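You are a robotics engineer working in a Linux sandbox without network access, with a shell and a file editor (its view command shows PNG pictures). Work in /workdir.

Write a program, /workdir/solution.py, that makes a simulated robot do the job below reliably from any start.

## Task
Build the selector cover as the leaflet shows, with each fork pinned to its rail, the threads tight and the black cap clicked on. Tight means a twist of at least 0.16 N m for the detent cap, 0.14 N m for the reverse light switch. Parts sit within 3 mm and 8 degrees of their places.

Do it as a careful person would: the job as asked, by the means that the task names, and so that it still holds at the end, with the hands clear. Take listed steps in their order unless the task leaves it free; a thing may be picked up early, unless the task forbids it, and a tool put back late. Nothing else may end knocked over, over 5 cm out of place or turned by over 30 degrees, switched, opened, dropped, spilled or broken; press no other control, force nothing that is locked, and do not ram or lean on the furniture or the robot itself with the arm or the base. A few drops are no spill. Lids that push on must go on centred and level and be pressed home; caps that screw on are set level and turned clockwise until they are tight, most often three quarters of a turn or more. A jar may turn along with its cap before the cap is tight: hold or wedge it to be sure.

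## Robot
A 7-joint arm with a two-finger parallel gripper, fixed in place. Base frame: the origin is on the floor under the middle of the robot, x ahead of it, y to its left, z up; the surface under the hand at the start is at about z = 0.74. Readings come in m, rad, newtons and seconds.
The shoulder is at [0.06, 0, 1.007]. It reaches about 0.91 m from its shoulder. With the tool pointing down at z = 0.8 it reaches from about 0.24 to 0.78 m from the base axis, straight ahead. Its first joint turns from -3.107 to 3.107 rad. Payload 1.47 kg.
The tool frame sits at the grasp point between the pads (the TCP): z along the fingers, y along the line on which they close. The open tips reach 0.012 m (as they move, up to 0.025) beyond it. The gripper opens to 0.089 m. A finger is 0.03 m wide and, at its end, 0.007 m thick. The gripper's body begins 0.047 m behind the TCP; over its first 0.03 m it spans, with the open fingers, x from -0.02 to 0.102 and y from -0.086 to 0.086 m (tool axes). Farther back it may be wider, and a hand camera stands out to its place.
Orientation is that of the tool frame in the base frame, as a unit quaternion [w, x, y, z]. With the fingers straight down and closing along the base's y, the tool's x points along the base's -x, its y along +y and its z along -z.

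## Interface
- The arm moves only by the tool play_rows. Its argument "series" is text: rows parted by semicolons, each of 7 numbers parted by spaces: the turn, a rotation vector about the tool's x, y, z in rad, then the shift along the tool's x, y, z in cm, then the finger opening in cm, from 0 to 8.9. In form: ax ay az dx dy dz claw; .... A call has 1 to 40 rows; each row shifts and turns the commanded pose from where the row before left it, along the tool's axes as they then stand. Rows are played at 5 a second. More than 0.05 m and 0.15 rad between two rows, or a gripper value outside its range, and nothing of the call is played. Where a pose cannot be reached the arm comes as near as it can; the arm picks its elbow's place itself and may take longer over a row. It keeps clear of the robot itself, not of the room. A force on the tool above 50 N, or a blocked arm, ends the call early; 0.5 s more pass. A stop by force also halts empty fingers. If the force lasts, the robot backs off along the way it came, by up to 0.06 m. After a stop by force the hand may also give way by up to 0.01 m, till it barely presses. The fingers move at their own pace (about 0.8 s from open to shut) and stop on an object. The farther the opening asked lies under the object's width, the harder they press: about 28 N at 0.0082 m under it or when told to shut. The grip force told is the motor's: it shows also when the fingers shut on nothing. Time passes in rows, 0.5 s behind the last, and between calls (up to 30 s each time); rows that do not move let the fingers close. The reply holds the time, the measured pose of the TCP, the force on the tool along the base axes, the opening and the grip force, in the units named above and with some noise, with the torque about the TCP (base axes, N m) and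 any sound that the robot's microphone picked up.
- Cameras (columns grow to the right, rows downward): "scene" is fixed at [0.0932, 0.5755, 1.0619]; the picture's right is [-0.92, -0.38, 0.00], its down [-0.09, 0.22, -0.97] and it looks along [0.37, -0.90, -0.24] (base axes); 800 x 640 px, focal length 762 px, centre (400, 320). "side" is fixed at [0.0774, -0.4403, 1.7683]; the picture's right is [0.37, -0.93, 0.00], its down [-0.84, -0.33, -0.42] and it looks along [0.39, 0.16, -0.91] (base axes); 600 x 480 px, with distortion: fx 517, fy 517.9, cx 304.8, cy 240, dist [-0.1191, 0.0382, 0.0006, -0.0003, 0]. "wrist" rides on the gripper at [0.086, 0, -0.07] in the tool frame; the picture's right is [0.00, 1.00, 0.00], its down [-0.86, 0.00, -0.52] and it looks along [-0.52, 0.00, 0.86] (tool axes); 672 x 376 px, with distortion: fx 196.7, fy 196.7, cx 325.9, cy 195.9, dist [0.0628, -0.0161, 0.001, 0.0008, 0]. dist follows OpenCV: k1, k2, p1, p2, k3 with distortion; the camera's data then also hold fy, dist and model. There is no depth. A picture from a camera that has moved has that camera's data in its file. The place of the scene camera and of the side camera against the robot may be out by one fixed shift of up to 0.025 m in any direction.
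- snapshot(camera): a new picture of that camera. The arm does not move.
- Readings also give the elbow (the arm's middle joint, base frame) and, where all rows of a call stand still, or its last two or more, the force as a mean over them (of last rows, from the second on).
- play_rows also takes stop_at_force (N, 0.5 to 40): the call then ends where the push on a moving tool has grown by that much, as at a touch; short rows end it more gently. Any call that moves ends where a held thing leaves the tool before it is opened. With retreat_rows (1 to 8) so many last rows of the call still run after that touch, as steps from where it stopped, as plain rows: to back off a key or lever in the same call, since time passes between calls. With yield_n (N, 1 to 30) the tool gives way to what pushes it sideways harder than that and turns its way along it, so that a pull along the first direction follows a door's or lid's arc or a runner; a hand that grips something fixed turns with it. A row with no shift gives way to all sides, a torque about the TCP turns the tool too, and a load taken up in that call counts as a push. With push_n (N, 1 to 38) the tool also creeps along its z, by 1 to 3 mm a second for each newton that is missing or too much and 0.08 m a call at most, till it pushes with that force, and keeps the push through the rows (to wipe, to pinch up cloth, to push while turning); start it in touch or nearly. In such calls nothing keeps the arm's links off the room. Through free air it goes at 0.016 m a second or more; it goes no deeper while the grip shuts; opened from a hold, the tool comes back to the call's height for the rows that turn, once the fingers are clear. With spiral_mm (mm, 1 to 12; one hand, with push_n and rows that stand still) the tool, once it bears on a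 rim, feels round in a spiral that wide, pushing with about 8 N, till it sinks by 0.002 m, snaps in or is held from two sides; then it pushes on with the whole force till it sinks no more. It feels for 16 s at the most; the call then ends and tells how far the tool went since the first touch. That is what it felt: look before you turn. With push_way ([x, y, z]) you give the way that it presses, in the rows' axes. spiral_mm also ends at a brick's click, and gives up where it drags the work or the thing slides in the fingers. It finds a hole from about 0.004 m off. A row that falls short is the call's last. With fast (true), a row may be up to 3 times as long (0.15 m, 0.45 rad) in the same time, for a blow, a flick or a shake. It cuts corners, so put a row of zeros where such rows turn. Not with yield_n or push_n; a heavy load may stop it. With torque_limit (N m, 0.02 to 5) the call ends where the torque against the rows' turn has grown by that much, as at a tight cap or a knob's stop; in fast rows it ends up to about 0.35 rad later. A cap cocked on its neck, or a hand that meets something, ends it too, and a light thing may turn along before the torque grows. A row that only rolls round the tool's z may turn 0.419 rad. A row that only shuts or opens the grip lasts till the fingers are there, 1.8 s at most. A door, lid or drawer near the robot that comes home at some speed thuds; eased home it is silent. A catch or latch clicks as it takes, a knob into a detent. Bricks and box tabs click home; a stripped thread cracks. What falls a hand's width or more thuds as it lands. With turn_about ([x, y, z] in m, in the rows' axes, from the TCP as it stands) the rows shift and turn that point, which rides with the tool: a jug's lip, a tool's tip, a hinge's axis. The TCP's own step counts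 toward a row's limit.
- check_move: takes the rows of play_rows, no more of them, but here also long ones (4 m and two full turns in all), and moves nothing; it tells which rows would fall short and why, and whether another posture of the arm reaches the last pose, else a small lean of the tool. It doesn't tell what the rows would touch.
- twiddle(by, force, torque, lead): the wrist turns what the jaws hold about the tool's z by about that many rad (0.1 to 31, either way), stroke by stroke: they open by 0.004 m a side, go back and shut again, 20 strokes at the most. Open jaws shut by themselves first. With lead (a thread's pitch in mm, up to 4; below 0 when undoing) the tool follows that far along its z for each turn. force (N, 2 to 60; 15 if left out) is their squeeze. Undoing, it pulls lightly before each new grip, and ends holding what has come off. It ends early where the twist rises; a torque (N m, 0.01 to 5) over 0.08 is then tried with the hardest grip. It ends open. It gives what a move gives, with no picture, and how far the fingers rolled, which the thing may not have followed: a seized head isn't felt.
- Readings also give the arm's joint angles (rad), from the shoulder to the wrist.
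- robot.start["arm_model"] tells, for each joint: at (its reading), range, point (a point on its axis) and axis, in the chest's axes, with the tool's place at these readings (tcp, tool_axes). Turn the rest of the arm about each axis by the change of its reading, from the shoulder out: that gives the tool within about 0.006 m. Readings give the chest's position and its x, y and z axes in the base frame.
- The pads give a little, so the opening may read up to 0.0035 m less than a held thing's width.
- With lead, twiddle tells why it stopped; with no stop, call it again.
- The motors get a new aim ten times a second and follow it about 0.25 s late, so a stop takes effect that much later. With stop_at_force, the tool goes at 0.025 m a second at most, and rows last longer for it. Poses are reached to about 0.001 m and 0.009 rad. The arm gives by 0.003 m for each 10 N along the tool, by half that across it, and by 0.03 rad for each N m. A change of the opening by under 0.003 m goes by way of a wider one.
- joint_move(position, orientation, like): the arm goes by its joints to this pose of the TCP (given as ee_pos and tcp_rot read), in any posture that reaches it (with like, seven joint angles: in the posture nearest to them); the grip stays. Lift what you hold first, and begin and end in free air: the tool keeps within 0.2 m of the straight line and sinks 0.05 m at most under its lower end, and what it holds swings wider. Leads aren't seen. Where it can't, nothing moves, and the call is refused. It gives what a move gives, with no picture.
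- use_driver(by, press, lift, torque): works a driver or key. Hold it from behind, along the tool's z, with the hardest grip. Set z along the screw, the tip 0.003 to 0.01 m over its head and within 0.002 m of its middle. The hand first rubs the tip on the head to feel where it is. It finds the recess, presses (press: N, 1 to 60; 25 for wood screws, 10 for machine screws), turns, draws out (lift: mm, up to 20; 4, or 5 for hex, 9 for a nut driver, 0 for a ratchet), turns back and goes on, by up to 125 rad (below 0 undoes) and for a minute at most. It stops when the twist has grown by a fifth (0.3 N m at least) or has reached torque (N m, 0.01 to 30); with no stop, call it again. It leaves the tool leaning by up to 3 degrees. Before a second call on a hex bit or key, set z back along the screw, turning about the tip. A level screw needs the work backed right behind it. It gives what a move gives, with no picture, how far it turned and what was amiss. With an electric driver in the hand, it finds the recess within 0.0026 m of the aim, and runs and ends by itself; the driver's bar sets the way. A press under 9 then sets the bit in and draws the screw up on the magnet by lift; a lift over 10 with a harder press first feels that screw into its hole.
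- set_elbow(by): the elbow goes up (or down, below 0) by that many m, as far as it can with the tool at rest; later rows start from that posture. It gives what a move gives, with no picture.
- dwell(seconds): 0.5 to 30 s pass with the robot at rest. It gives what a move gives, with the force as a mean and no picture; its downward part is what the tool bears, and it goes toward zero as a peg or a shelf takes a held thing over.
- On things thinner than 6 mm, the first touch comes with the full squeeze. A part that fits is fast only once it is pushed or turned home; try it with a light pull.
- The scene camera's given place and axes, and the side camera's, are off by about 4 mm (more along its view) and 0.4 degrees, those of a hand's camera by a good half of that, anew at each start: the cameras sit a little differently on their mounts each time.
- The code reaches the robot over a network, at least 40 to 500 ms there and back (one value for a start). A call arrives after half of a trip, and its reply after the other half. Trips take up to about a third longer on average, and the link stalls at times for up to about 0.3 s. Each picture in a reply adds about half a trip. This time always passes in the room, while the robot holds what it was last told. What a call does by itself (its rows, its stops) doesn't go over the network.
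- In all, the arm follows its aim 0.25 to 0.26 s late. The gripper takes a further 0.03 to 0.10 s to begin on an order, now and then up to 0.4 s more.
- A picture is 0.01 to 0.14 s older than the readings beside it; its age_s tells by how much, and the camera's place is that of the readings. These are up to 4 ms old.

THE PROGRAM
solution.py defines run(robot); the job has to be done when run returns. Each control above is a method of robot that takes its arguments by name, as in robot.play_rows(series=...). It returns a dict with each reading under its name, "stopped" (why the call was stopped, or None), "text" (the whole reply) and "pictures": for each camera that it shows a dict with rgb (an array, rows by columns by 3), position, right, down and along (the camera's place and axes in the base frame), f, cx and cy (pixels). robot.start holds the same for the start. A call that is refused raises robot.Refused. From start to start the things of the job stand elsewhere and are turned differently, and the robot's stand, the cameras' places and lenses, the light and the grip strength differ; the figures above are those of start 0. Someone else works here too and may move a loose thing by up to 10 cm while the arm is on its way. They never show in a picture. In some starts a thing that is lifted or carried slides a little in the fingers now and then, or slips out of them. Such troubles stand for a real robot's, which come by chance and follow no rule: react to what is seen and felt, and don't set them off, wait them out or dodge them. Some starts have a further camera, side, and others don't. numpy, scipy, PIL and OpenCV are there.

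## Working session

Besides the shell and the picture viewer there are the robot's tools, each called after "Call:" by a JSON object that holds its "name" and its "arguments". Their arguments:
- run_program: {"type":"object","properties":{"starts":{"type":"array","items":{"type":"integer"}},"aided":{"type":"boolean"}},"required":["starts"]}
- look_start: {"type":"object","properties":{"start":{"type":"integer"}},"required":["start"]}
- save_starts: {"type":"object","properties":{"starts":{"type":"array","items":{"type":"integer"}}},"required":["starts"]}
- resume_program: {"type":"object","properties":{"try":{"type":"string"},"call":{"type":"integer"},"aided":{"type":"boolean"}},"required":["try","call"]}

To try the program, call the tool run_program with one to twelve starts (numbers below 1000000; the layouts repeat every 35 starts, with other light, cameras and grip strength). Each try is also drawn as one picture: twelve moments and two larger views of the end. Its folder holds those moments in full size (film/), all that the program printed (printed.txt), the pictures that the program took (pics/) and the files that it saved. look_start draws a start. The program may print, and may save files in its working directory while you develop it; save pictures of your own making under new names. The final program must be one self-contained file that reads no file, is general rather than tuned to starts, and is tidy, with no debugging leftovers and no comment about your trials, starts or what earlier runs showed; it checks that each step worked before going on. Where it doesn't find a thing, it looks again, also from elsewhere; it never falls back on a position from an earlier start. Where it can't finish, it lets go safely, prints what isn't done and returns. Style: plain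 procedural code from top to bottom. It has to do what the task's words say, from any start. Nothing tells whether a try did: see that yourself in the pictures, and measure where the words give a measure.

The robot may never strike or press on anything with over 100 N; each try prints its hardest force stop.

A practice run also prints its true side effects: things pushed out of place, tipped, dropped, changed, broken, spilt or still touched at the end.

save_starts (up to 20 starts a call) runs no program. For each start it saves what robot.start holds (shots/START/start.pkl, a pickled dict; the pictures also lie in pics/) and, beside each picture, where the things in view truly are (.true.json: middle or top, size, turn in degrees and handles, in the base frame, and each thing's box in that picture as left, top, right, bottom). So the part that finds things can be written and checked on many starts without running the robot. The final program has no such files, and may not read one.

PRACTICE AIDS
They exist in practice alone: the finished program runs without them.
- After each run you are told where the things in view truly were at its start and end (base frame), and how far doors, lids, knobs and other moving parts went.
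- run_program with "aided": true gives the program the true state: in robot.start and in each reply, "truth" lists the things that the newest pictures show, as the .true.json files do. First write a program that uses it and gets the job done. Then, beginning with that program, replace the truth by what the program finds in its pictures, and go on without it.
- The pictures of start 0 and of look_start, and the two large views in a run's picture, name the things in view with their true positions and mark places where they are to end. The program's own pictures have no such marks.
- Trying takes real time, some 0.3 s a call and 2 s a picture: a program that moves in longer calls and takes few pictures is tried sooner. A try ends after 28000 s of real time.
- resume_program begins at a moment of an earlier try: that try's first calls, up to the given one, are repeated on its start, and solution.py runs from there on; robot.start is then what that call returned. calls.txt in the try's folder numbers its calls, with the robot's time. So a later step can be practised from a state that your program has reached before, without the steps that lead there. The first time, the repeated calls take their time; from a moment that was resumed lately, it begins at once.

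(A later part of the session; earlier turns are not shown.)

```bash
cd /workdir; cat src/i_planning.py src/j_handling.py
```

```text
# ---------------------------------------------------------------- choosing a grasp

# Where each part may be gripped: point, closing axis, width, axis of symmetry, like turns about it, cost.
GRIPS = {'pin': [((0, 0, 29.3), X, 12.6, Z, 24, 0)],
         'plunger': [((0, 0, 23), X, 11.8, Z, 24, 0), ((0, 0, 16), X, 11.8, Z, 24, 0.3)],
         'spring': [((0, 0, 8), X, 10.4, Z, 24, 0)],
         'cap': [((0, 0, 11), X, 28.6, Z, 24, 0.4), ((0, 0, 19), X, 28.6, Z, 24, 0.2), ((0, 0, 27), X, 28.2, Z, 24, 0)],
         'breather': [((0, 0, 8), X, 19.6, Z, 24, 0)],
         'interlock': [((0, 0, 27), X, 14, Z, 24, 0)],
         'switch': [((0, 0, 17), Y, 23.9, Z, 6, 0), ((0, 0, 28), X, 19.6, Z, 24, 0.5)],
         'fork': [((0, -6, 14), X, 24, Z, 1, 0), ((0, 0, 14), Y, 38, Z, 1, 0.5)],
         'rail': [((0, y, 0), X, 12, Y, 24, (y - 18) / 40) for y in (18, 34, 52, 72)] + [((0, -15, 0), X, 19.6, Y, 1, 3)]}
PLAY = 0.010


def grips_of(cell, name):
    """A part's grips, each as tool poses in the part's frame: by lean about the closing axis and by spot on the pad."""
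    grips, skin = [], cell.shapes[name].skin[::2, 0]
    side, depth = np.array([(u, d) for u in (0, -5, 5, -9, 9, -12, 12) for d in (5, 2, 3.5, 7, 10)]).T
    for point, closing, width, axis, turns, cost in GRIPS[name.split()[-1]]:
        point, width = np.array(point) * MM, width * MM
        leans = turn(np.outer(np.arange(24) * 15 * DEG, closing)) @ axes_from(-Z, np.cross(Z, closing))
        if turns == 1:
            leans = np.concatenate([leans, leans @ turn(np.pi * Z)])
        spots = np.outer(side * MM, X) + np.outer(tip_reach(width) - depth * MM, Z)
        holds = pose(point - (leans @ spots.T).transpose(0, 2, 1), leans[:, None])
        proud = skin[abs((skin - point) @ closing) > width / 2 + 0.0008]
        x, _, z = np.moveaxis((proud - holds[:, :, None, :3, 3]) @ holds[..., :3, :3], -1, 0)
        fouls = ((abs(x) < 0.016) & (z < tip_reach(width) + 0.0005)).any(-1)
        costs = cost + 0.8 * (side / 12) ** 2 + np.interp(depth, (2, 3.5, 5, 7), (2, 0.5, 0.15, 0)) + np.where(fouls, np.inf, 0)
        grips.append(Record(holds=holds, costs=costs, width=width, axis=axis, turns=turns, closing=closing))
    return grips


def pose_costs(cell, chart, tools, opening, slack=0.0):
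    """Costs of tool poses (in rows of one orientation), and how far each has to stay short, up to `slack`."""
    lean, skew = np.arccos(np.clip(-tools[:, 0, 2, 2], -1, 1)), np.arcsin(np.clip(abs(tools[:, 0, 2, 1]), 0, 1))
    costs, lifts = np.full(tools.shape[:2], np.inf), np.zeros(tools.shape[:2])
    rows = np.flatnonzero((lean < 70 * DEG) & (skew < 33 * DEG))
    if len(rows):
        room = arm_room(cell, chart, tools[rows, 0])
        cost = (lean[rows] / 0.8) ** 2 + (skew[rows] / 0.25) ** 2 + np.interp(room, (-0.04, 0.1, 0.4), (2, 0.5, 0))
        costs[rows] = np.where(room > -0.04, cost, np.inf)[:, None]
    fingers, links, body = hand_points(round(opening / MM))
    for points, heights, gap in ((fingers[:48], chart.fine, 1), (body, chart.wide, 4), (links, chart.near, 2), (fingers, chart.fine, 1)):
        left = np.isfinite(costs)
        lifts[left] = np.maximum(lifts[left], rise(heights, tools[left], points) + gap * MM)
        costs[lifts > slack] = np.inf
    left = np.isfinite(costs)
    for points, heights in ((fingers[::2], chart.near), (links[::2], chart.wide)):
        costs[left] += rise(heights, tools[left], points) > lifts[left]
    return costs + 250 * lifts, lifts


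def turn_costs(cell, charts, poses, grip, turns, slack=0.0):
    """Costs of holding a part through its poses, for each like turn of the grip; also those holds and their lifts."""
    R = poses[0][:3, :3]
    across = np.cross(grip.axis, grip.closing)
    level = np.arctan2(-(R @ grip.closing)[2], (R @ across)[2]) if turns == 24 else 0
    holds = pose(0 * X, turn(np.outer(level + np.arange(turns) * 2 * np.pi / turns, grip.axis)))[:, None, None] @ grip.holds
    rated = [pose_costs(cell, chart, (T @ holds).reshape(-1, *holds.shape[2:]), grip.width + PLAY, slack) for chart, T in zip(charts, poses)]
    costs, lifts = np.mean(rated, 0).reshape(2, *holds.shape[:3])
    return costs, holds, lifts


def charts_with(cell, part, poses):
    others = [other for other in cell.parts if other is not part]
    return [chart_of(cell, others + [thing_at(cell, part.name, T)]) for T in poses]


def station(cell, part, poses, slack=0.0, grips=None):
    """For each way to grip a part: the cost of the best like turn that holds it through the poses."""
    charts, fields = charts_with(cell, part, poses), []
    for grip in grips or cell.grips[part.name]:
        turns = grip.turns if poses[0] is part.pose or grip.turns == 1 else 24
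        costs, holds, lifts = (a.reshape(turns, -1, *a.shape[3:]) for a in turn_costs(cell, charts, poses, grip, turns, slack))
        best = costs.argmin(0), np.arange(costs.shape[1])
        fields.append((costs[best] + grip.costs.ravel() / 2, np.float32(holds[best]), lifts[best], np.full(costs.shape[1], grip.width)))
    costs, holds, lifts, widths = map(np.concatenate, zip(*fields))
    return Record(poses=poses, costs=costs, holds=holds, lifts=lifts, widths=widths, slack=slack)


def transfer(start, end):
    """The best grasp that serves at two stations."""
    k = np.argmin(start.costs + end.costs)
    hold, end_hold = (pose(T[:3, 3], Rotation.from_matrix(T[:3, :3]).as_matrix()) for T in (start.holds[k], end.holds[k]))
    return Record(cost=start.costs[k] + end.costs[k], hold=hold, width=start.widths[k], end=end,
                  goal=end.poses[0] @ end_hold @ inverse(hold), lift=end.lifts[k])


def in_corridor(cell, points):
    """Which points lie where a rail and the fingers that hold it have to pass."""
    x, y, _ = np.moveaxis(apply(inverse(cell.cover.pose), points), -1, 0)
    return (abs(x) < 0.075) & (y > -0.24) & (y < 0) & (sum(part.placed and part.name == 'rail' for part in cell.parts) < 2)


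def spare_poses(cell, part):
    """Poses in which a part can be set down for a while: on the clearest spots, and in the boards' sockets."""
    points = grid(5)
    unknown = [thing_at(cell, 'cap', pose(lead.point)) for lead in cell.leads]
    chart = chart_of(cell, [other for other in cell.parts if other is not part] + unknown)
    heights, (along, depth, _) = height_at(chart.near, points), np.moveaxis(apply(inverse(cell.bench), points), -1, 0)
    free = (abs(along) < 0.5) & (depth > 0.02) & (depth < 0.45) & ~in_corridor(cell, points)
    clearance = 0.005 * sum(cv2.distanceTransform(np.uint8(free & (abs(heights - level) < MM)), cv2.DIST_L2, 5) for level in (TABLE, TABLE + 0.01))
    merit = np.minimum(clearance, 0.05) - 0.15 * np.maximum(abs(np.linalg.norm((points - SHOULDER)[..., :2], axis=-1) - 0.48), 0.08)
    stands = [] if part.name in ('pin', 'plunger', 'rail', 'interlock') else [np.eye(3)]
    lies = [] if part.name in ('big fork', 'small fork', 'switch') else [turn((-1 if part.name == 'rail' else 90) * DEG * X)]
    poses = []
    for _ in range(3):
        k = np.unravel_index(merit.argmax(), merit.shape)
        spot = points[k] + (heights[k] - TABLE) * Z
        merit[np.linalg.norm(points - spot, axis=-1) < 0.12] = -1
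        for rest in stands + lies:
            for yaw in np.arange(0, 360, 360 if rest[2, 2] == 1 and 'fork' not in part.name else 60) * DEG:
                R = turn((bearing(spot - SHOULDER) + np.pi / 2 + yaw) * Z) @ rest
                T = pose(spot - (R @ part.shape.middle) * [1, 1, 0] - (part.shape.corners @ R[2]).min() * Z, R)
                if sample(clearance, (apply(T, part.shape.edges[::9, 0]) - CORNER)[:, :2] / 0.005 - 0.5).min() > 0.008:
                    poses.append(T)
    for board, s in zip(cell.boards, (1, -1)):
        if part.name in ('pin', 'plunger'):
            T = board.pose @ pose(np.array([s * (85 if part.name == 'pin' else 25), -15, 10]) * MM)
            crowded = any(depth_in(other.shape, apply(inverse(other.pose) @ T, 0.015 * Z[None])).max() > -0.015
                          for other in cell.parts if other is not part)
            if not crowded and not in_corridor(cell, T[:3, 3]):
                poses.append(T)
    return poses


def spare_stations(cell, part):
    in_socket = part.name in ('pin', 'plunger')
    return [station(cell, part, [T], 0.005 if in_socket and T[2, 2] > 0.9 else 0.001) for T in spare_poses(cell, part)]


def next_move(cell, part, goals):
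    """The first move of the cheapest way to one of the goal stations, by way of spare places if need be."""
    start = station(cell, part, [part.pose])
    moves = [transfer(start, goal) for goal in goals]
    if 5 < min(move.cost for move in moves) and np.isfinite(start.costs).any():
        spares = spare_stations(cell, part)
        onward = np.array([3 + min(np.min(spare.costs + goal.costs) for goal in goals) for spare in spares])
        links = np.array([[3 + np.min(one.costs + other.costs) for other in spares] for one in spares])
        for spare, rest, row in zip(spares, onward, links):
            moves.append(transfer(start, spare))
            moves[-1].cost += min(rest, np.min(row + onward))
    return min(moves, key=lambda move: move.cost)


# ---------------------------------------------------------------- handling parts

def reach(cell, T):
    """Lowers the tool to a pose and sets it there exactly; a touch on the way is a setback."""
    if not play(cell, line(cell.aim, T, 0.004), stop_at_force=4):
        settle(cell, T)
    elif gap_between(cell.tool, T)[0] > 0.003:
        raise Setback('the hand met something on its way down')


def withdraw(cell):
    move(cell, line(cell.aim, aloft(cell, chart_of(cell, cell.parts), cell.aim), 0.012))


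def holds(cell, width):
    return cell.reply['gripper_force'] > 4 and -0.0035 < cell.reply['grip_width'] - width < 0.003


def shut_on(cell, part, width, squeeze=0.0085):
    set_claw(cell, width - squeeze)
    if not holds(cell, width):
        raise Setback(f'the fingers did not close on the {part.name}')


def take(cell, part, hold, width):
    """Grips a part with the tool at `hold` in the part's frame, if a last look still shows it there."""
    cell.claw = width + PLAY
    travel(cell, chart_of(cell, cell.parts), part.pose @ hold)
    seen = thing_at(cell, part.name, part.pose)
    others = cell.large + [other for other in cell.parts if other is not part]
    if 0 < fit(cell, [look(cell)], seen, spread(0.5, 1), others, reaches=(2, 1.5)) < 0.3:
        raise Setback(f'the {part.name} is no longer where it was')
    reach(cell, part.pose @ hold)
    shut_on(cell, part, width)


def pick_up(cell, part, plan):
    """Takes a part up; the jaws centre it, but leave it as it lies between the pads."""
    part.misses += 1
    take(cell, part, plan.hold, plan.width)
    miss = inverse(cell.tool) @ part.pose @ plan.hold
    part.in_hand = pose(miss[:3, 3] * [1, 0, 1], turn(turn_of(miss[:3, :3]) * Y)) @ inverse(plan.hold)
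    part.width, part.origin, cell.held = plan.width, part.pose, part
    forget(cell, part)
    withdraw(cell)


def measure_held(cell, view):
    """Fits the held part to a view, also as it would hang after sliding or swinging between the pads."""
    part, R = cell.held, view.tool[:3, :3]
    pad = apply(view.tool, (tip_reach(part.width) - 0.005) * Z)
    sag = axes_from(R[:, 1], -Z)
    best = 0
    for slide, swing in ((0, 0), (2, 0), (4.5, 0), (8, 0), (1, -6), (1, 6), (1, -14), (1, 14)):
        slid = bool(slide)
        errors = [(0.5 + 2 * slid) * MM, (0.5 + 0.3 * slid) * MM, 0.15 * MM, 0.3 * DEG, 0.3 * DEG, (0.7 + 3 * slid) * DEG]
        frame = np.kron(np.eye(2), sag)
        guess = thing_at(cell, part.name, shifted(turned(view.tool @ part.in_hand, swing * DEG * R[:, 1], pad), slide * MM * sag[:, 0]))
        support = fit(cell, [view], guess, frame @ np.diag(np.square(errors)) @ frame.T, reaches=(3, 2, 1.5, 1.5)) - 0.1 * slid
        if not slid or support > max(best, 0.35):
            best, part.pose = support, guess.pose
    part.in_hand = inverse(view.tool) @ part.pose


def sight(cell, local):
    """Looks at the cover and the held part; returns the tool pose that puts the part at a pose in the cover's frame."""
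    view = look(cell)
    measure_held(cell, view)
    if not holds(cell, cell.held.width):
        raise Setback(f'the {cell.held.name} is no longer between the fingers')
    track_cover(cell, [view])
    return cell.cover.pose @ local @ inverse(cell.held.in_hand)


def line_up(cell, local):
    """Carries the held part over a pose in the cover's frame and sights it there."""
    travel(cell, chart_of(cell, cell.parts), cell.cover.pose @ local @ inverse(cell.held.in_hand))
    return sight(cell, local)


def let_go(cell):
    part, cell.held = cell.held, None
    part.pose = cell.tool @ part.in_hand
    cell.parts.append(part)
    set_claw(cell, part.width + PLAY)
    withdraw(cell)


def feel(cell, by, force, step=0.0012):
    """Creeps along a shift till the tool is pushed back; returns whether it was."""
    return bool(play(cell, line(cell.aim, shifted(cell.aim, by), step), stop_at_force=force))


def work_in(cell, way, force):
    """Presses along a way, feeling around where the part is held up, till it sinks no more."""
    play(cell, [cell.aim] * 3, push_n=force, spiral_mm=2, push_way=(way @ cell.aim[:3, :3]).tolist())


def set_down(cell, plan):
    """Puts the held part on a spare place."""
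    travel(cell, chart_of(cell, cell.parts), plan.goal @ inverse(cell.held.in_hand))
    measure_held(cell, look(cell))
    T = plan.goal @ inverse(cell.held.in_hand)
    reach(cell, shifted(T, (plan.lift + 0.006) * Z))
    feel(cell, -(0.006 if plan.lift > 0.001 else 0.009) * Z, 2.5)
    let_go(cell)


def put_aside(cell):
    """Sets the held part down wherever its present grasp allows, else where it came from."""
    part, hold = cell.held, inverse(cell.held.in_hand)
    grip = Record(**vars(cell.grips[part.name][0]) | dict(holds=hold[None, None], costs=np.zeros(1), width=part.width, closing=hold[:3, 1]))
    here = Record(costs=np.zeros(1), holds=hold[None], widths=[part.width])
    plans = [transfer(here, station(cell, part, [T], 0.005, [grip])) for T in spare_poses(cell, part)]
    set_down(cell, min(plans + [Record(cost=20, goal=part.origin, lift=0)], key=lambda plan: plan.cost))


def search_offsets(first, second):
    """Sideways shifts at which to try a fit again."""
    return [radius * MM * (np.cos(angle) * first + np.sin(angle) * second) for radius, angle in
            [(0, 0), (0, 0)] + [(0.9, k * np.pi / 2) for k in (0, 2, 1, 3)] + [(1.7, k * np.pi / 2 + 0.8) for k in (0, 2, 1, 3)]]


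def lower_in(cell, step, plan):
    """Lowers the held part into its seat, trying around it where the part is held up."""
    local = inverse(cell.cover.pose) @ plan.goal
    for offset in search_offsets(unit(np.cross(cell.aim[:3, 1], Z)), cell.aim[:3, 1]):
        T = shifted(line_up(cell, local), offset)
        reach(cell, shifted(T, (step.depth + 0.004) * Z))
        feel(cell, -(step.depth + 0.004 - (plan.lift if plan.lift > 0.0005 else -0.002)) * Z, 5)
        if cell.tool[2, 3] - T[2, 3] > plan.lift + step.leeway:
            work_in(cell, -Z, 5)
        if cell.tool[2, 3] - T[2, 3] < plan.lift + step.leeway:
            return let_go(cell)
    raise Setback(f'the {step.name} does not go into its seat')


def poke(cell, part, spot, way, distance, force):
    """Pushes a part at a spot with the shut fingers for a distance; returns how much of that is left."""
    level = abs(way[2]) < 0.5
    spins = (90, 270) if level else np.arange(0, 360, 15)
    axes = np.array([cell.cover.pose[:3, :3] @ turn(spin * DEG * Z) @ turn(tilt * DEG * Y) @ DOWN for spin in spins for tilt in (0, -8, 8, -16, 16)])
    tips = (hand_points(0)[0] - tip_reach(0) * Z) @ axes.transpose(0, 2, 1)
    leads = np.where(np.linalg.norm(np.cross(tips, way), axis=2) < (0.013 if level else 0.007), tips @ way, -1).max(1)
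    tools = pose(spot - np.outer(leads, way) - tip_reach(0) * axes[..., 2], axes)[:, None]
    others = chart_of(cell, [other for other in cell.parts if other is not part])
    costs = sum(pose_costs(cell, others, shifted(tools, along * way), 0)[0] for along in (-0.005, distance))
    if not np.isfinite(costs).any():
        raise Setback(f'there is no room to push the {part.name}')
    T, cell.claw = tools[costs.argmin(), 0], 0.0
    travel(cell, chart_of(cell, cell.parts), shifted(T, -0.005 * way))
    reach(cell, shifted(T, -0.005 * way))
    feel(cell, (distance + 0.009 + 0.0004 * force) * way, force, 0.002)
    for _ in range(2):
        if (cell.tool[:3, 3] - T[:3, 3]) @ way < distance - 0.003:
            work_in(cell, way, min(force, 8))
    left = distance - (cell.tool[:3, 3] - T[:3, 3]) @ way
    move(cell, line(cell.aim, shifted(cell.aim, -0.004 * way)))
    withdraw(cell)
    return max(left, 0)


def recover(cell):
    """After a setback: frees the hand and lifts it clear."""
    if cell.held and not holds(cell, cell.held.width):
        part, cell.held = cell.held, None
        part.pose = shifted(cell.tool @ part.in_hand, (TABLE + 0.01 - middle_of(thing_at(cell, part.name, cell.tool @ part.in_hand))[2]) * Z)
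        cell.parts.append(part)
    if not cell.held:
        set_claw(cell, max(cell.claw, cell.reply['grip_width'] + PLAY))
    withdraw(cell)
    if cell.cover.lost:
        refind_cover(cell)
    if cell.held:
        put_aside(cell)
```

```bash
cd /workdir; cat src/k_building.py; cat dev/w.py dev/b.sh dev/sum.sh dev/lg.sh dev/ed.py
```

```text
# ---------------------------------------------------------------- the rails

RAIL_OUT, RAIL_IN = -0.134, -0.073


def clear_corridor(cell, seat):
    """Sets aside the loose parts that stand in the way of a rail."""
    point = apply(seat, -0.09 * Y)
    refresh(cell, close_views(cell, point * [1, 1, 0] + (TABLE + 0.015) * Z, 3, 0.18), point, 0.13)
    for _ in range(8):
        for part in [part for part in cell.parts if not part.placed]:
            x, y, z = apply(inverse(seat) @ part.pose, part.shape.edges[:, 0]).T
            if np.any((z > -0.014) & (y > -0.17) & (y < 0) & (abs(x) < np.where(y > -0.13, 0.03, 0.016))):
                break
        else:
            return
        part = closely_seen(cell, part.name, middle_of(part))
        if part:
            start = station(cell, part, [part.pose])
            plan = min((transfer(start, spare) for spare in spare_stations(cell, part)), key=lambda plan: plan.cost, default=None)
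            if not plan or np.isinf(plan.cost):
                raise Setback(f'the {part.name} cannot be taken out of the way of the rail')
            pick_up(cell, part, plan)
            set_down(cell, plan)


def slide_in(cell, step, plan):
    """Feeds the held rail through the front post and its fork, as far as the fingers have room."""
    local, chart = inverse(cell.cover.pose) @ plan.goal, chart_of(cell, cell.parts)
    line_up(cell, shifted(local, -RAIL_OUT * Y))
    T, way = cell.cover.pose @ local @ inverse(cell.held.in_hand), cell.cover.pose[:3, 1]
    travel(cell, chart, T)
    reach(cell, T)
    lengths = np.arange(RAIL_IN - RAIL_OUT, 0.09, 0.001)
    clear = rise(chart.near, shifted(T, np.outer(lengths, way)), np.vstack(hand_points(round((plan.width + PLAY) / MM)))) < 0
    length = lengths[max(np.argmin(np.append(clear, False)) - 1, 0)]
    for offset in search_offsets(Z, cell.cover.pose[:3, 0]):
        gone = (cell.tool[:3, 3] - T[:3, 3]) @ way
        move(cell, line(cell.aim, shifted(cell.aim, offset)))
        if not feel(cell, (length - gone) * way, 7, 0.0015):
            return let_go(cell)
        gone = (cell.tool[:3, 3] - T[:3, 3]) @ way
        move(cell, line(cell.aim, shifted(T, (gone - 0.004) * way)))
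    if gone > 0.05:
        return let_go(cell)
    move(cell, line(cell.aim, T, 0.004))
    raise Setback('the rail does not go through its fork')


def roll_of(part, seat):
    """How far a rail is rolled from having its pin hole upright."""
    hole = seat[:3, :3].T @ part.pose[:3, 2]
    return wrap(2 * np.arctan2(hole[0], hole[2])) / 2


def home_rail(cell, step, part, seat):
    """Turns a rail that sticks in the cover till its pin hole stands upright, then pushes it home."""
    roll, out = roll_of(part, seat), -(inverse(seat) @ part.pose)[1, 3]
    square = seat @ pose(-out * Y)
    if abs(roll) > 18 * DEG:
        poses = [square @ pose(0 * Y, turn(angle * Y)) for angle in (roll, roll - np.clip(roll, -45 * DEG, 45 * DEG))]
        shaft = station(cell, part, poses, grips=cell.grips['rail'][:1])
        plan = transfer(shaft, shaft)
        if np.isinf(plan.cost):
            raise Setback('there is no room to turn the rail')
        part.pose = poses[0]
        take(cell, part, plan.hold, plan.width)
        part.pose = poses[1]
        move(cell, spaced(lambda f: turned(cell.aim, f * turn_of(poses[1][:3, :3] @ poses[0][:3, :3].T), seat[:3, 3]), 0.01, 0.08))
    elif abs(roll) > 4 * DEG and not hasattr(part, 'squared'):
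        head = station(cell, part, [square], grips=cell.grips['rail'][-1:])
        plan = transfer(head, head)
        if np.isinf(plan.cost):
            raise Setback('there is no room to square the rail')
        part.pose = square
        take(cell, part, plan.hold, plan.width)
        part.squared = True
    elif out > 0.0012:
        out = poke(cell, part, apply(part.pose, -0.0248 * Y) - 0.004 * Z, seat[:3, 1], out, 7)
        part.pose = seat @ pose(-out * Y, turn(roll * Y))
        return False
    else:
        return True
    set_claw(cell, plan.width + PLAY)
    withdraw(cell)
    return False


# ---------------------------------------------------------------- the threads

PITCH = 0.0015


def stroke_of(cell, part, low):
    """The longest clockwise stroke for which there is room, down to the pose `low`: its first hold and its angle."""
    grip = cell.grips[part.name][0]
    leans = [0, 1, 23, 2, 22]
    few = Record(**vars(grip) | dict(holds=grip.holds[leans][:, [0, 2, 3]]))
    poses = [part.pose, low]
    costs, holds, _ = turn_costs(cell, charts_with(cell, part, poses), poses, few, 24)
    step, options = 24 // grip.turns, []
    for lean, depth in np.ndindex(costs.shape[1:]):
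        for first in range(0, 24, step):
            run = costs[(first - np.arange(24)) % 24, lean, depth]
            length = min(np.argmin(np.append(np.isfinite(run), False)) - 1, 21) // step * step
            if length > 1:
                options.append((run[:length + 1].mean() + 20 / length + 3 * (lean > 0) - 0.3 * depth, first, lean, depth, length))
    if not options:
        raise Setback(f'there is no room to turn the {part.name}')
    _, first, lean, depth, length = min(options)
    return holds[first, lean, depth], length * 15 * DEG


def twist(cell, axis, angle, sink, row, **options):
    """Turns the tool clockwise about an upright axis, sinking as it goes; returns the angle reached and any stop."""
    before, start = cell.reply['joint angles'][6], cell.tool
    stop = play(cell, spaced(lambda f: shifted(turned(cell.aim, -f * angle * Z, axis), -f * sink * Z), 0.02, row), **options)
    reached, rolled = -turn_of(cell.tool[:3, :3] @ start[:3, :3].T)[2], cell.reply['joint angles'][6] - before
    return reached + 2 * np.pi * round((rolled - reached) / (2 * np.pi)), stop


def torque_about(cell, axis):
    reply = cell.robot.dwell(seconds=0.5)
    return reply['wrist_torque'][2] + np.cross(cell.tool[:3, 3] - axis, reply['force'])[2]


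def tighten(cell, axis, angle, enough, width):
    """Turns on in small steps till the twist is enough or the stroke ends, then opens; returns the highest twist held."""
    torques, highest = [0, 0], 0
    while len(torques) * 0.035 < angle and highest < enough:
        move(cell, [turned(cell.aim, -0.035 * Z, axis)])
        torques.append(torque_about(cell, axis))
        highest = max(highest, np.mean(torques[-3:]))
    set_claw(cell, width + PLAY)
    return highest - np.mean([torque_about(cell, axis) for _ in range(6)])


def screw_down(cell, step, part, seat):
    """Runs a threaded part down stroke by stroke, then tightens it and measures the twist."""
    high, grip, axis = (inverse(seat) @ part.pose)[2, 3], cell.grips[part.name][0], seat[:3, 3]
    if part.twist > step.twist + 0.015 and high < 0.002:
        return True
    low = pose(axis, turn(bearing(part.pose[:3, 0]) * Z))
    part.pose = shifted(low, high * Z)
    hold, angle = stroke_of(cell, part, low)
    take(cell, part, hold, grip.width)
    facet, used = 2 * np.pi / grip.turns, 0
    for _ in range(int(30 / angle) + 2):
        sink = np.clip(high, 0, PITCH * (angle - used) / (2 * np.pi))
        reached, stop = twist(cell, axis, angle - used, sink + 0.0003, 0.14, torque_limit=0.09)
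        high -= sink * reached / (angle - used)
        part.pose = shifted(turned(low, -(used + reached) * Z, axis), high * Z)
        back = facet * np.floor((used + reached) / facet + 0.15)
        used += reached - back
        set_claw(cell, grip.width + PLAY)
        twist(cell, axis, -back, 0, 0.42, fast=True)
        settle(cell, shifted(turned(low, -used * Z, axis), high * Z) @ hold)
        shut_on(cell, part, grip.width)
        if stop:
            break
    start = cell.tool
    part.twist = tighten(cell, axis, min(angle - used, 1.6), step.twist + 0.07, grip.width)
    part.pose = turned(part.pose, turn_of(cell.tool[:3, :3] @ start[:3, :3].T) * Z, axis)
    withdraw(cell)
    return False


# ---------------------------------------------------------------- the other seats

def press_home(cell, step, part, seat):
    """Presses a part down that has not sunk to its seat, or that has yet to click."""
    high = (inverse(seat) @ part.pose)[2, 3]
    if high < 0.0013 and (part.name != 'breather' or cell.clicks):
        return True
    if not step.press:
        part.placed = False
        raise Setback(f'the {part.name} does not lie in its seat')
    poke(cell, part, apply(seat, (high + part.shape.corners[:, 2].max()) * Z), -Z, high, step.press)
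    return False


# ---------------------------------------------------------------- the job

def step_of(name, place, depth, **details):
    """A step: the part, its seat in the cover's frame, and how deep it goes in (mm).

    `slack` is how far short of the seat the fingers may let go, `leeway` how far short it may stop, and
    `thread` how far it stands over its seat before it is screwed down.
    """
    axes = turn(np.pi / 2 * Y) if name == 'interlock' else np.eye(3)
    usual = dict(slack=0, leeway=0.0015, thread=0, press=0, enter=lower_in, finish=press_home)
    return Record(name=name, seat=pose(np.array(place) * MM, axes), depth=depth * MM, **usual | details)


def leaflet_steps():
    sides = (-34, 34)
    return [step_of('big fork', (-34, -11, 27.6), 4), step_of('small fork', (34, -11, 27.6), 4),
            *[step_of('rail', (x, -62, 40), 0, enter=slide_in, finish=home_rail) for x in sides],
            *[step_of('pin', (x, -21, 29.4), 23, slack=0.012, leeway=0.004, press=12) for x in sides],
            step_of('interlock', (-27, -53, 39.7), 20),
            *[step_of('plunger', (x, 50, 44.5), 18, slack=0.008, leeway=0.004, press=5) for x in sides],
            *[step_of('spring', (x, 50, 72.3), 11, slack=0.005, leeway=0.003, press=3) for x in sides],
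            *[step_of('cap', (x, 50, 54), 30, thread=0.005, twist=0.16, finish=screw_down) for x in sides],
            step_of('switch', (-90, -38, 20), 6, thread=0.004, twist=0.14, finish=screw_down),
            step_of('breather', (90, -38, 26.7), 9, leeway=0.004, press=22)]


def goals_of(cell, step, part):
    """The stations at which a step's part can be handed over to the cover."""
    seat = cell.cover.pose @ shifted(step.seat, step.thread * Z)
    if step.name == 'rail':
        return [station(cell, part, [seat @ pose(RAIL_OUT * Y), seat @ pose(RAIL_IN * Y)])]
    ends = [seat] + [seat @ turned(pose(), np.pi * X, part.shape.middle)] * (step.name in ('spring', 'interlock'))
    return [station(cell, part, [T], step.slack) for T in ends]


def bring(cell, step):
    """Moves a step's part into the cover and returns it, or to a spare place on its way there."""
    if step.name == 'rail':
        clear_corridor(cell, cell.cover.pose @ step.seat)
    part = locate(cell, step.name)
    goals = goals_of(cell, step, part)
    plan = next_move(cell, part, goals)
    if np.isinf(plan.cost):
        part.misses += 1
        raise Setback(f'there is no way to grip the {step.name}')
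    pick_up(cell, part, plan)
    if not any(plan.end is goal for goal in goals):
        return set_down(cell, plan)
    step.enter(cell, step, plan)
    part.placed = True
    if (inverse(cell.cover.pose @ step.seat) @ part.pose)[2, 2] < 0:
        part.pose = part.pose @ turned(pose(), np.pi * (Y if step.name == 'rail' else X), part.shape.middle)
    return part


def inspect(cell, step, part):
    """Finds how a part that was put in stands in the cover; a setback if it is not in line with its seat."""
    views = close_views(cell, part.pose[:3, 3] if step.name == 'rail' else middle_of(part), 2)
    track_cover(cell, views)
    seat, others = cell.cover.pose @ step.seat, cell.large + [other for other in cell.parts if other is not part]
    if step.name == 'rail':
        starts = [part.pose @ pose(y * Y, turn(roll * Y)) for y in (0, -0.004, 0.004, 0.008) for roll in (0, np.pi / 2)]
    else:
        starts = [pose(seat[:3, 3] + high * Z, part.pose[:3, :3]) for high in np.arange(0, part.pose[2, 3] - seat[2, 3] + 0.004, 0.0025)]
    guesses = [thing_at(cell, part.name, T) for T in [part.pose] + starts]
    supports = [fit(cell, views, guess, spread(1.5, 3), others, reaches=(3, 2, 1.5, 1.5)) for guess in guesses]
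    part.pose = guesses[np.argmax(supports)].pose
    off = inverse(seat) @ part.pose
    axis = 1 if step.name == 'rail' else 2
    aside = apply(off, part.shape.middle) - part.shape.middle
    if max(supports) < 0.4 or np.linalg.norm(np.delete(aside, axis)) > 0.0025 or off[axis, axis] < np.cos(7 * DEG):
        part.placed = False
        raise Setback(f'the {part.name} is not in line with its seat')
    return seat


def carry_out(cell, step):
    """Works at one step of the leaflet till it is seen to be done."""
    part, setbacks = None, 0
    for _ in range(24):
        try:
            if setbacks and not cell.ready:
                recover(cell)
            cell.ready = True
            if not (part and part.placed):
                part = bring(cell, step)
            if part and step.finish(cell, step, part, inspect(cell, step, part)):
                return
        except Setback as setback:
            print(f'{step.name}: {setback}')
            setbacks, cell.ready = setbacks + 1, False
            if setbacks > 7:
                break
    raise Setback(f'the {step.name} could not be fitted')


def connect(robot):
    cell = Record(robot=robot, model=robot.start['arm_model'], shapes=all_shapes(), mount=np.eye(4), claw=WIDE, in_step=True,
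                  held=None, clicks=0, ready=True, parts=[], leads=[], boards=[], large=[], clutter=np.uint16(0))
    cell.grips = {name: grips_of(cell, name) for name in COUNTS}
    note(cell, robot.start, tool_of(robot.start))
    return cell


def run(robot):
    cell, steps = connect(robot), leaflet_steps()
    try:
        find_fixtures(cell)
        survey(cell)
        while steps:
            carry_out(cell, steps[0])
            steps.pop(0)
    except Setback as setback:
        print(f'Stopped: {setback}. Not done: {", ".join(step.name for step in steps)}.')
    play(cell, line(cell.aim, shifted(cell.aim, 0.05 * Z)))

# ---- dev wrapper (logging, state saving, resume)
import pickle,time,resource,traceback,os,warnings,builtins
np.set_printoptions(precision=2,suppress=True,linewidth=200)
G=Record(calls=0,pics=0,cell=None,depth=0,truth=None,looks=[])
def L(*a):
    t=G.cell.reply['t'] if G.cell else 0
    with open('log.txt','a') as f: builtins.print('%d %.0f %.0f'%(G.calls,t,time.process_time()),' '*G.depth,*a,file=f)
warnings.showwarning=lambda m,*a,**k:L('WARN',m,''.join(traceback.format_stack()[-6:-2]))
def print(*a):
    L('PRINT',*a)
    if 'Stopped' in str(a[0]): builtins.print(*a)
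class Spy:
    def __init__(s,r): s.r=r;s.start=r.start;s.Refused=r.Refused
    def __getattr__(s,n):
        f=getattr(s.r,n)
        def g(**k):
            G.calls+=1
            try: r=f(**k)
            except s.Refused as e: L('REFUSED',n,str(e)[:200]);raise
            if n=='snapshot':
                G.pics+=1;p=r['pictures']['wrist'];G.looks.append(({k:v for k,v in p.items() if k!='rgb'},G.cell.reply['grip_width'],G.cell.reply['t']))
                if 'truth' in r: G.truth=r['truth']
            h=[l for l in r['text'].splitlines() if 'heard' in l or 'left the' in l]
            if h: L('HEARD',h)
            return r
        return g
def P(T): return '%s r%s'%(T[:3,3]*1000,turn_of(T[:3,:3])/DEG)
def PW(T): return '%s tilt %.0f'%((T[:3,3]*1000).round(0),np.arccos(np.clip(T[2,2],-1,1))/DEG)
def show(v):
    if isinstance(v,Record):
        if hasattr(v,'seat'): return 'step:'+v.name
        if hasattr(v,'shape'): return '<%s %s m%.2f>'%(v.name,PW(v.pose),v.merit)
        if hasattr(v,'hold'): return '<plan c%.1f lift %.1f hold %s>'%(v.cost,v.lift*1000,P(inverse(v.hold)))
        return ''
    if isinstance(v,np.ndarray): return PW(v) if v.shape==(4,4) else str(v*1000) if v.shape==(3,) else ''
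    if isinstance(v,float): return '%.4f'%v
    if isinstance(v,tuple): return '('+', '.join(map(show,v))+')'
    return str(v) if isinstance(v,(str,int,bool,np.bool_)) else ''
def spy(name,post=None,quiet=False):
    f=globals()[name]
    def g(*a,**k):
        if not quiet: L(name,*[s for s in map(show,a[1:]) if s])
        G.depth+=1
        try: r=f(*a,**k)
        finally: G.depth-=1
        m=post(r,*a) if post else show(r)
        if m: L(name,'->',m)
        return r
    globals()[name]=g
def offs(cell,step,part): return P(inverse(cell.cover.pose@step.seat)@part.pose)
for n in 'locate pick_up set_down put_aside lower_in slide_in poke recover clear_corridor home_rail screw_down press_home refind_cover'.split(): spy(n)
spy('next_move',quiet=True);spy('stroke_of',lambda r,*a:'%s %.0f deg'%(P(inverse(r[0])),r[1]/DEG),True)
spy('twist',lambda r,c,*a:'%.2f %s tq %s F %s z %.1f w %.1f gf %.0f'%(r[0],(r[1] or '')[:30],c.reply['wrist_torque'][2],c.reply['force'],c.tool[2,3]*1000,c.reply['grip_width']*1000,c.reply['gripper_force']) if a[1]>0 else '',True)
TQ=[];_tq=torque_about
def torque_about(c,a): TQ.append(_tq(c,a));return TQ[-1]
def _t(r,*a): m='%.3f %s'%(r,[int(100*t) for t in TQ]);TQ.clear();return m
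spy('tighten',_t,True)
spy('survey',lambda r,c,*a:'missing %s leads %d mem %d'%(missing(c),len(c.leads),resource.getrusage(0).ru_maxrss/1e3))
spy('find_fixtures',lambda r,c:'mount %s cover %s'%(c.mount[:3,3]*1000,P(c.cover.pose)))
spy('inspect',lambda r,c,s,p:offs(c,s,p),True)
spy('shut_on',lambda r,c,p,*a:'w %.1f f %.0f F %s'%(c.reply['grip_width']*1000,c.reply['gripper_force'],c.reply['force']) if G.depth<1 or not hasattr(p,'placed') or not p.placed else '',True)
spy('feel',lambda r,c,*a:'%s tool %s F %s'%(r,apply(inverse(c.cover.pose),c.tool[:3,3])*1000,np.array(c.reply['force'])@c.cover.pose[:3,:3]),True)
_mh=measure_held
def measure_held(cell,view):
    a=cell.held.in_hand;_mh(cell,view);b=cell.held.in_hand
    L('held d',(apply(b,cell.held.shape.middle)-apply(a,cell.held.shape.middle))*1000,turn_of(b[:3,:3]@a[:3,:3].T)/DEG)
_mc=move_cover
def move_cover(cell,T):
    d,a=gap_between(T,cell.cover.pose)
    if d>0.0005 or a>0.4*DEG: L('cover moved',P(inverse(cell.cover.pose)@T))
    _mc(cell,T)
_play=play
def play(cell,poses,**o):
    s=_play(cell,poses,**o)
    if 'spiral_mm' in o: L('SPIRAL',apply(inverse(cell.cover.pose),cell.tool[:3,3])*1000,[l for l in cell.reply['text'].splitlines() if 'spiral' in l or 'touch' in l],s)
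    elif s and not('torque_limit' in o): L('STOP',s[:60],'F',cell.reply['force'],'left %.1f'%(gap_between(cell.tool,poses[-1])[0]*1000))
    return s
_route=route
def route(cell,chart,goal):
    try: return _route(cell,chart,goal)
    except Setback: L('NOROUTE',stance_of(cell.aim),stance_of(goal));raise
def dump(cell,name,**k):
    d={a:b for a,b in vars(cell).items() if a not in('robot','shapes','grips','places')}
    class Pk(pickle.Pickler):
        def persistent_id(s,o):
            for n,sh in cell.shapes.items():
                if o is sh: return n
    import gzip
    with gzip.open(name,'wb',1) as f: Pk(f).dump(dict(cell=d,places=np.float32(cell.places),calls=G.calls,pics=G.pics,**k))
def undump(cell,name):
    import gzip
    class Un(pickle.Unpickler):
        def persistent_load(s,n): return cell.shapes[n]
    D=Un(gzip.open(name)).load();vars(cell).update(D['cell']);cell.places=np.float64(D['places']);return D
_connect=connect
def connect(robot):
    G.cell=cell=_connect(Spy(robot))
    if RESUME:
        D=undump(cell,RESUME);[vars(p).update(vars(thing_at(cell,p.name,p.pose))|vars(p)) for p in cell.parts];G.calls,G.pics=D['calls'],D['pics']
        globals()['leaflet_steps']=lambda f=leaflet_steps:f()[D['done']:]
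        G.done=D['done'];globals()['find_fixtures']=lambda c:None;sv=survey
        def once(c,*a): globals()['survey']=sv
        globals()['survey']=once
    return cell
G.done=0
_co=carry_out
def carry_out(cell,step):
    if G.done==0 and not RESUME: pickle.dump(dict(looks=G.looks,mount=cell.mount,fix={t.name:t.pose for t in cell.large+cell.boards},bench=cell.bench),open('survey0.pkl','wb'))
    dump(cell,'state%d.gz'%G.done,done=G.done);L('=== STEP',G.done,step.name)
    if G.done>=STOP_AT: raise Setback('dev stop')
    _co(cell,step);G.done+=1
_run=run
def run(robot):
    try: _run(robot)
    except Exception: L(traceback.format_exc());builtins.print('CRASH')
    pickle.dump(G.looks,open('looks.pkl','wb'));L('END mem',resource.getrusage(0).ru_maxrss/1e3)
#!/bin/bash
# usage: b.sh [STOP_AT] [RUN_DIR_PREFIX STEP]  -> solution.py with the dev wrapper; prints the call to resume from
cd /workdir; R=None
if [ -n "$2" ]; then d=$(ls -d runs/$2* | tail -1); R="'/workdir/$d/state$3.gz'"; echo $d; grep "=== STEP $3 " $d/log.txt; fi
echo "STOP_AT=${1:-99};RESUME=$R" > tmp/cfg.py
bash dev/build.sh tmp/cfg.py dev/w.py
#!/bin/bash
# usage: sum.sh RUNNUMBER : setbacks and ends of all starts of a run
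for d in $(ls -d /workdir/runs/$1_start* | sort -V); do echo "## ${d##*/} $(grep -c '=== STEP' $d/log.txt) steps, $(tail -1 $d/log.txt | cut -c1-60) tw $(grep -o 'tighten -> [0-9.-]*' $d/log.txt | cut -c12-15 | tr '\n' ' ')"
grep -E "PRINT|Error|left the|thud|crack|REFUSED|NOROUTE|WARN" $d/log.txt | grep -v Stopped | sed -E 's/ +/ /g; s/^([0-9]+) [0-9]+ [0-9]+ /\1 /; s/PRINT //' | awk '{k=$0; sub(/^[0-9]+ /,"",k); if(!(k in n)){o[++c]=k; f[k]=$1}; n[k]++} END{for(i=1;i<=c;i++) print "   " f[o[i]], substr(o[i],1,110), (n[o[i]]>1?"x" n[o[i]]:"")}'; done
#!/bin/bash
# usage: lg.sh RUNDIRPREFIX [from-step] [maxlines] : compact log
d=$(ls -d /workdir/runs/$1 | tail -1)
sed -n "/=== STEP ${2:-0} /,\$p" $d/log.txt | grep -v -E "held d|press_home -> |home_rail step|press_home step|screw_down step|-> False$|locate [a-z ]*$|lower_in|slide_in" | sed -E 's/stopped in row [0-9]*: the force on the tool changed by as m[a-z ]*/force /; s/ +/ /g; s/\[ /[/g; s/pick_up <.*/pick_up/; s/\. / /g' | cut -c1-140 | head -${3:-80}
import glob,re
def sub(a,b,n=1):
    hits=[f for f in sorted(glob.glob('/workdir/src/*.py'))+['/workdir/dev/w.py'] if a in open(f).read()]
    assert len(hits)==1,(a[:60],hits); s=open(hits[0]).read(); assert s.count(a)==n,(a[:60],s.count(a)); open(hits[0],'w').write(s.replace(a,b))
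def put(code,after=None):
    """replace the function(s) of the same name, or insert after the named function"""
    for fn in re.split(r'\n\n\n(?=def |@)',code.strip('\n')):
        name=re.search(r'def (\w+)',fn).group(1)
        for key in (name,after):
            pat=re.compile(r'^(@cache\n)?def %s\(.*?(?=\n\n\n|\n?\Z)'%key,re.S|re.M)
            hits=[f for f in sorted(glob.glob('/workdir/src/*.py')) if pat.search(open(f).read())]
            if hits:
                s=open(hits[0]).read();m=pat.search(s)
                s=s[:m.start()]+fn+s[m.end():] if key==name else s[:m.end()]+'\n\n\n'+fn+s[m.end():]
                open(hits[0],'w').write(s);break
        else: raise Exception('no place for '+name)
        after=name
def drop(name):
    pat=re.compile(r'\n\n\n(@cache\n)?def %s\(.*?(?=\n\n\n|\n?\Z)'%name,re.S)
    f=[f for f in sorted(glob.glob('/workdir/src/*.py')) if pat.search(open(f).read())][0]
    s=open(f).read();open(f,'w').write(pat.sub('',s,1))
```

```bash
cd /workdir; cp -r src tmp/src_bak3; bash dev/sum.sh 025; bash dev/lg.sh 025_start6 4 60
```

```text
## 025_start0 2 steps, 218 414 90  END mem 283.12 tw 
   175 small fork: the hand met something on its way down x8
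## 025_start1 15 steps, 977 1539 118  END mem 292.916 tw 0.22 0.25 0.06 0.22 
   274 rail: the rail does not go through its fork 
## 025_start2 15 steps, 882 1446 104  END mem 282.004 tw 0.26 0.24 0.23 
## 025_start3 15 steps, 884 1510 131  END mem 292.844 tw 0.25 0.23 0.21 
## 025_start5 12 steps, 773 1304 122  END mem 275.692 tw 0.03 
   140 NOROUTE [ 0.56 0.75 0.83 -0.2 -0.21 -0.77] [0.95 0.66 0.86 0.07 0.25 2.87] 
   140 rail: there is no clear way for the arm 
   413 interlock: the interlock does not go into its seat 
   730 NOROUTE [ 1.05 0.71 0.87 0. -0. -0.65] [ 0.91 0.73 0.87 0.25 -0.07 1.31] 
   730 cap: there is no clear way for the arm x8
   736 NOROUTE [ 0.83 0.68 0.86 0. -0. -0.43] [ 0.91 0.73 0.87 0.25 -0.07 1.31] 
   742 NOROUTE [ 1.01 0.66 0.85 0. -0. -0.09] [ 0.91 0.73 0.87 0.25 -0.07 1.31] x3
   748 NOROUTE [ 0.9 0.64 0.85 0. -0. -0.5 ] [ 0.91 0.73 0.87 0.25 -0.07 1.31] x3
## 025_start6 5 steps, 441 845 106  END mem 286.456 tw 
   90 big fork: the big fork is no longer where it was 
   359 pin: the pin is not in line with its seat 
   379 pin: the hand met something on its way down x7
## 025_start7 15 steps, 853 1366 126  END mem 307.692 tw 0.24 0.22 0.20 
## 025_start23 6 steps, 556 995 192  END mem 312.548 tw 
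   167 rail: the hand met something on its way down 
   217 rail: the cover is not where it was 
   277 HEARD ['stopped in row 8: the held thing left the tool; the commanded pose is now the measured one'] 
   277 rail: the rail slipped out of the fingers 
   392 pin: the pin is not in line with its seat x2
   471 pin: there is no room to push the pin 
   485 pin: the pin is no longer where it was x8
304 564 91 === STEP 4 pin
310 572 91 locate -> <pin [444 -373 739.] tilt 1 m0.57>
310 572 92 next_move -> <plan c0.2 lift 0.0 hold [-0 0 49.39] r[45.08 -174.26 -0 ]>
310 572 92 pick_up
314 584 92 shut_on -> w 12.8 f 20 F [0.4, 0.7, 0.1]
322 600 92 STOP force F [-0.9, 0.1, 1.0] left 23.2
322 600 92 feel -> True tool [-32.89 -24.88 100.1 ] F [-0.1 -0.9 1 ]
323 617 92 SPIRAL [-33.19 -24.78 93.9 ] ['the tool went since the first touch: [-0.0001, 0.0005, -0.0061]'] None
332 629 93 STOP force F [0.3, 0.4, 0.8] left 15.7
332 629 93 feel -> True tool [-33.32 -26.62 92.4 ] F [-0.4 0.3 0.8]
333 639 93 SPIRAL [-32.32 -27.72 83.6 ] ['the tool went since the first touch: [-0.0021, -0.0005, -0.0081]'] stopped in row 3: it sank and b
340 649 93 STOP force F [-0.2, 0.1, 0.8] left 16.9
340 649 93 feel -> True tool [-33.25 -24.84 93.3 ] F [-0.1 -0.2 0.8]
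341 666 93 SPIRAL [-36.05 -21.94 85.3 ] ['the tool went since the first touch: [0.002, 0.0033, -0.0079]'] None
350 680 93 STOP force F [-0.6, 0.0, -0.4] left 7.4
350 680 93 feel -> True tool [-32.77 -26.91 84.1 ] F [-0 -0.6 -0.4]
351 697 93 SPIRAL [-34.17 -25.91 79.7 ] ['the tool went since the first touch: [0.0009, 0.0014, -0.0021]'] None
359 707 94 PRINT pin: the pin is not in line with its seat
359 707 94 recover
368 718 94 locate -> <pin [384 182 758.] tilt 93 m0.63>
368 718 97 next_move -> <plan c6.2 lift 8.0 hold [11.72 -0 42.31] r[-87.85 -109.78 36.39]>
368 718 97 pick_up
375 733 97 shut_on -> w 12.5 f 22 F [-0.2, -0.1, 3.6]
379 745 98 STOP force F [1.6, 0.5, 0.8] left 8.5
379 745 98 PRINT pin: the hand met something on its way down
379 745 98 recover
380 746 98 put_aside
380 746 98 set_down <plan c0.8 lift 0.0 hold [10.02 0 44.15] r[-90.72 -113.36 33.14]>
388 760 98 STOP force F [0.2, -0.6, 0.8] left 1.8
388 760 98 feel -> True tool [-179.6 -103.02 49.7 ] F [0.6 0.2 0.8]
398 773 99 locate -> <pin [432 -30 749.] tilt 1 m0.46>
398 773 101 next_move -> <plan c0.2 lift 0.0 hold [-0 -0 49.39] r[159.65 -83.13 -0 ]>
398 773 101 pick_up
405 789 101 shut_on -> w 13.3 f 25 F [-0.3, 0.2, -0.6]
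410 798 101 STOP force F [0.0, 0.0, 0.8] left 9.4
410 798 101 PRINT pin: the hand met something on its way down
410 798 101 recover
411 799 101 put_aside
411 799 102 set_down <plan c0.1 lift 0.0 hold [-7.31 -0 48.06] r[-153.13 79.74 -18.51]>
416 809 102 STOP force F [0.2, -0.4, -0.4] left 9.0
416 809 102 PRINT pin: the hand met something on its way down
416 809 102 recover
417 810 102 put_aside
417 810 103 set_down <plan c0.1 lift 0.0 hold [-7.38 -0.01 48.01] r[-153.14 79.74 -18.49]>
422 818 103 STOP force F [-0.4, 0.1, 0.3] left 8.8
422 818 103 PRINT pin: the hand met something on its way down
422 818 103 recover
423 819 103 put_aside
423 819 104 set_down <plan c0.1 lift 0.0 hold [-7.41 -0.01 48 ] r[-153.14 79.74 -18.5 ]>
428 826 104 STOP force F [-0.5, -0.1, 1.0] left 8.9
428 826 104 PRINT pin: the hand met something on its way down
428 826 104 recover
429 828 104 put_aside
429 828 105 set_down <plan c0.1 lift 0.0 hold [-7.43 -0.02 48 ] r[-153.13 79.74 -18.51]>
434 835 105 STOP force F [-0.4, 0.0, 1.1] left 9.0
434 835 105 PRINT pin: the hand met something on its way down
434 835 105 recover
435 836 105 put_aside
435 836 105 set_down <plan c0.1 lift 0.0 hold [-7.44 -0.02 48.01] r[-153.13 79.74 -18.52]>
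440 844 106 STOP force F [0.8, -0.5, 0.1] left 8.7
```

```bash
cd /workdir; cat dev/h3.py; cat dev/held_ds.py; cat dev/env2.py; cat dev/sh.py; cat dev/z.py
```

```text
exec(open('/workdir/dev/env.py').read())
res=pickle.load(open('/workdir/tmp/hyp.pkl','rb'))
def err(r,T):
    k=0.06*Y if r['name']=='rail' else 0*Z
    return np.linalg.norm(apply(T,k)-apply(r['true'],k))*1000
for name in COUNTS:
    print(name,end=': ')
    for case in [(0,0),(4,0),(0,12),(0,-12)]:
        R=[r for r in res if r['name']==name and r['case']==case];g=[];ok=0
        for r in R:
            ev=np.array([(h[2]-0.45)*h[3] for h in r['h']]);far=[i for i,h in enumerate(r['h']) if i and err(dict(r,true=r['h'][0][4]),h[4])>1.5];k=max(far,key=lambda i:ev[i])
            g.append(ev[k]-ev[0]);ok+=err(r,r['h'][k][4])<1.5
        print(case,np.percentile(g,[0,25,50,75,100]).round().astype(int),'ok %d/%d'%(ok,len(R)) if case!=(0,0) else 's0 %.2f..%.2f'%(min(r['h'][0][2] for r in R),max(r['h'][0][2] for r in R)),end=' | ')
    print()
for r in res:
    if r['case'] is None:
        ev=np.array([(h[2]-0.45)*h[3] for h in r['h']]);k=ev.argmax();print(r['id'],r['h'][k][:2],'s0 %.2f s %.2f gain %.0f'%(r['h'][0][2],r['h'][k][2],ev[k]-ev[0]))
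exec(open('/workdir/dev/env.py').read())
import re
def nums(s): return np.array([float(x) for x in re.findall(r'-?\d+\.?\d*',s)])
def snaps_of(run):
    snaps=[int(l.split()[0]) for l in open(run+'/calls.txt') if 'snapshot' in l]
    fs=sorted(glob.glob(run+'/pics/*wrist.png'),key=lambda f:int(f.split('/')[-1].split('_')[0]))[-len(snaps):]
    return dict(zip(snaps,fs))
out=[]
for run in sorted(glob.glob('/workdir/runs/025_start*')):
    S=snaps_of(run);looks=dict(zip(S,pickle.load(open(run+'/looks.pkl','rb'))));mount=pickle.load(open(run+'/survey0.pkl','rb'))['mount']
    for l in open(run+'/log.txt'):
        m=re.search(r'pick_up <([a-z ]+) \[.*hold \[(.*?)\] r\[(.*?)\]',l)
        if m: name=m.group(1);H=pose(nums(m.group(2))*MM,turn(nums(m.group(3))*DEG));k=0
        if 'held d' in l:
            c=int(l.split()[0]);p,w,t=looks[c]
            out.append(dict(run=run.split('start')[1],call=c,name=name,H=H,k=k,p=p,w=w,file=S[c],mount=mount,d=nums(l.split('held d')[1])));k+=1
pickle.dump(out,open('/workdir/tmp/held.pkl','wb'));print(len(out))
exec(open('/workdir/dev/env.py').read())
def load(s):
    d=sorted(glob.glob(f'/workdir/runs/*_start{s}/survey.pkl'))[-1];D=pickle.load(open(d,'rb'))
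    fs=sorted(glob.glob(os.path.dirname(d)+'/pics/*wrist.png'))[1:];V=[]
    for f,(p,w,t) in zip(fs,D['looks']):
        p=dict(p);p['rgb']=cv2.imread(f)[:,:,::-1];v=view_of(p,w);v.t=t;V.append(v)
    return D,V
NAMES={'big shift fork':'big fork','small shift fork':'small fork','selector rail':'rail','fork pin':'pin','detent plunger':'plunger','detent spring':'spring','interlock plunger':'interlock','detent cap':'cap','reverse light switch':'switch','breather cap':'breather','selector cover':'cover'}
SHAPES=all_shapes()
def mock(s,views=True):
    D,V=load(s);st=pickle.load(open(f'/workdir/shots/{s%35}/start.pkl','rb'))
    cell=Record(model=st['arm_model'],claw=WIDE,mount=D['mount'],shapes=SHAPES,held=None,clicks=0,in_step=True,parts=[],bench=D['bench'],phantoms=[],leads=[])
    note(cell,st,tool_of(st));F={n:thing_at(cell,n,T) for n,T in D['fix'].items()}
    cell.cover=F['cover'];cell.large=[F['cover'],F['leaflet']];cell.boards=[F['left board'],F['right board']]
    cell.places,cell.clutter=map_bench(cell,V[:D['n']-5])
    return cell,V[D['n']:]
# usage: sh.py RUNPREFIX call... : the last snapshot at or before each call (suffix f = full frame)
import sys,glob,cv2,numpy as np
sys.path.insert(0,'/workdir')
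from tools_montage import montage
run=sorted(glob.glob('/workdir/runs/%s*'%sys.argv[1].rstrip('/')+('' if not sys.argv[1].endswith('/') else '')))
run=[r for r in run if not sys.argv[1].endswith('/') or r.endswith(sys.argv[1][:-1])][-1]
snaps=[int(l.split()[0]) for l in open(run+'/calls.txt') if 'snapshot' in l]
fs=sorted(glob.glob(run+'/pics/*wrist.png'),key=lambda f:int(f.split('/')[-1].split('_')[0]))
fs=fs[-len(snaps):] if len(fs)>len(snaps) else fs
snaps=snaps[-len(fs):]
ims=[];lab=[]
for a in sys.argv[2:]:
    k=max(i for i,c in enumerate(snaps) if c<=int(a.rstrip('f')));im=cv2.imread(fs[k])
    im=cv2.resize(im,None,fx=0.72,fy=0.72,interpolation=cv2.INTER_AREA) if a.endswith('f') else cv2.resize(im[30:330,160:500],None,fx=1.42,fy=1.42,interpolation=cv2.INTER_CUBIC)
    ims.append(im);lab.append(str(snaps[k]))
montage(ims,3,'/workdir/tmp/a.png',labels=lab)
# zoom on the fingers: z.py run:call ...
import sys,glob,cv2,numpy as np
sys.path.insert(0,'/workdir')
from tools_montage import montage
ims=[];lab=[]
for a in sys.argv[1:]:
    r,c=a.split(':');run='/workdir/runs/'+r.replace('_','_start')
    snaps=[int(l.split()[0]) for l in open(run+'/calls.txt') if 'snapshot' in l]
    fs=sorted(glob.glob(run+'/pics/*wrist.png'),key=lambda f:int(f.split('/')[-1].split('_')[0]))
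    fs=fs[-len(snaps):] if len(fs)>len(snaps) else fs
    snaps=snaps[-len(fs):]
    k=max(i for i,x in enumerate(snaps) if x<=int(c));im=cv2.imread(fs[k])
    ims.append(cv2.resize(im[160:280,286:366],None,fx=3,fy=3,interpolation=cv2.INTER_CUBIC));lab.append(r+':'+str(snaps[k]))
montage(ims,6,'/workdir/tmp/a.png',labels=lab)
```

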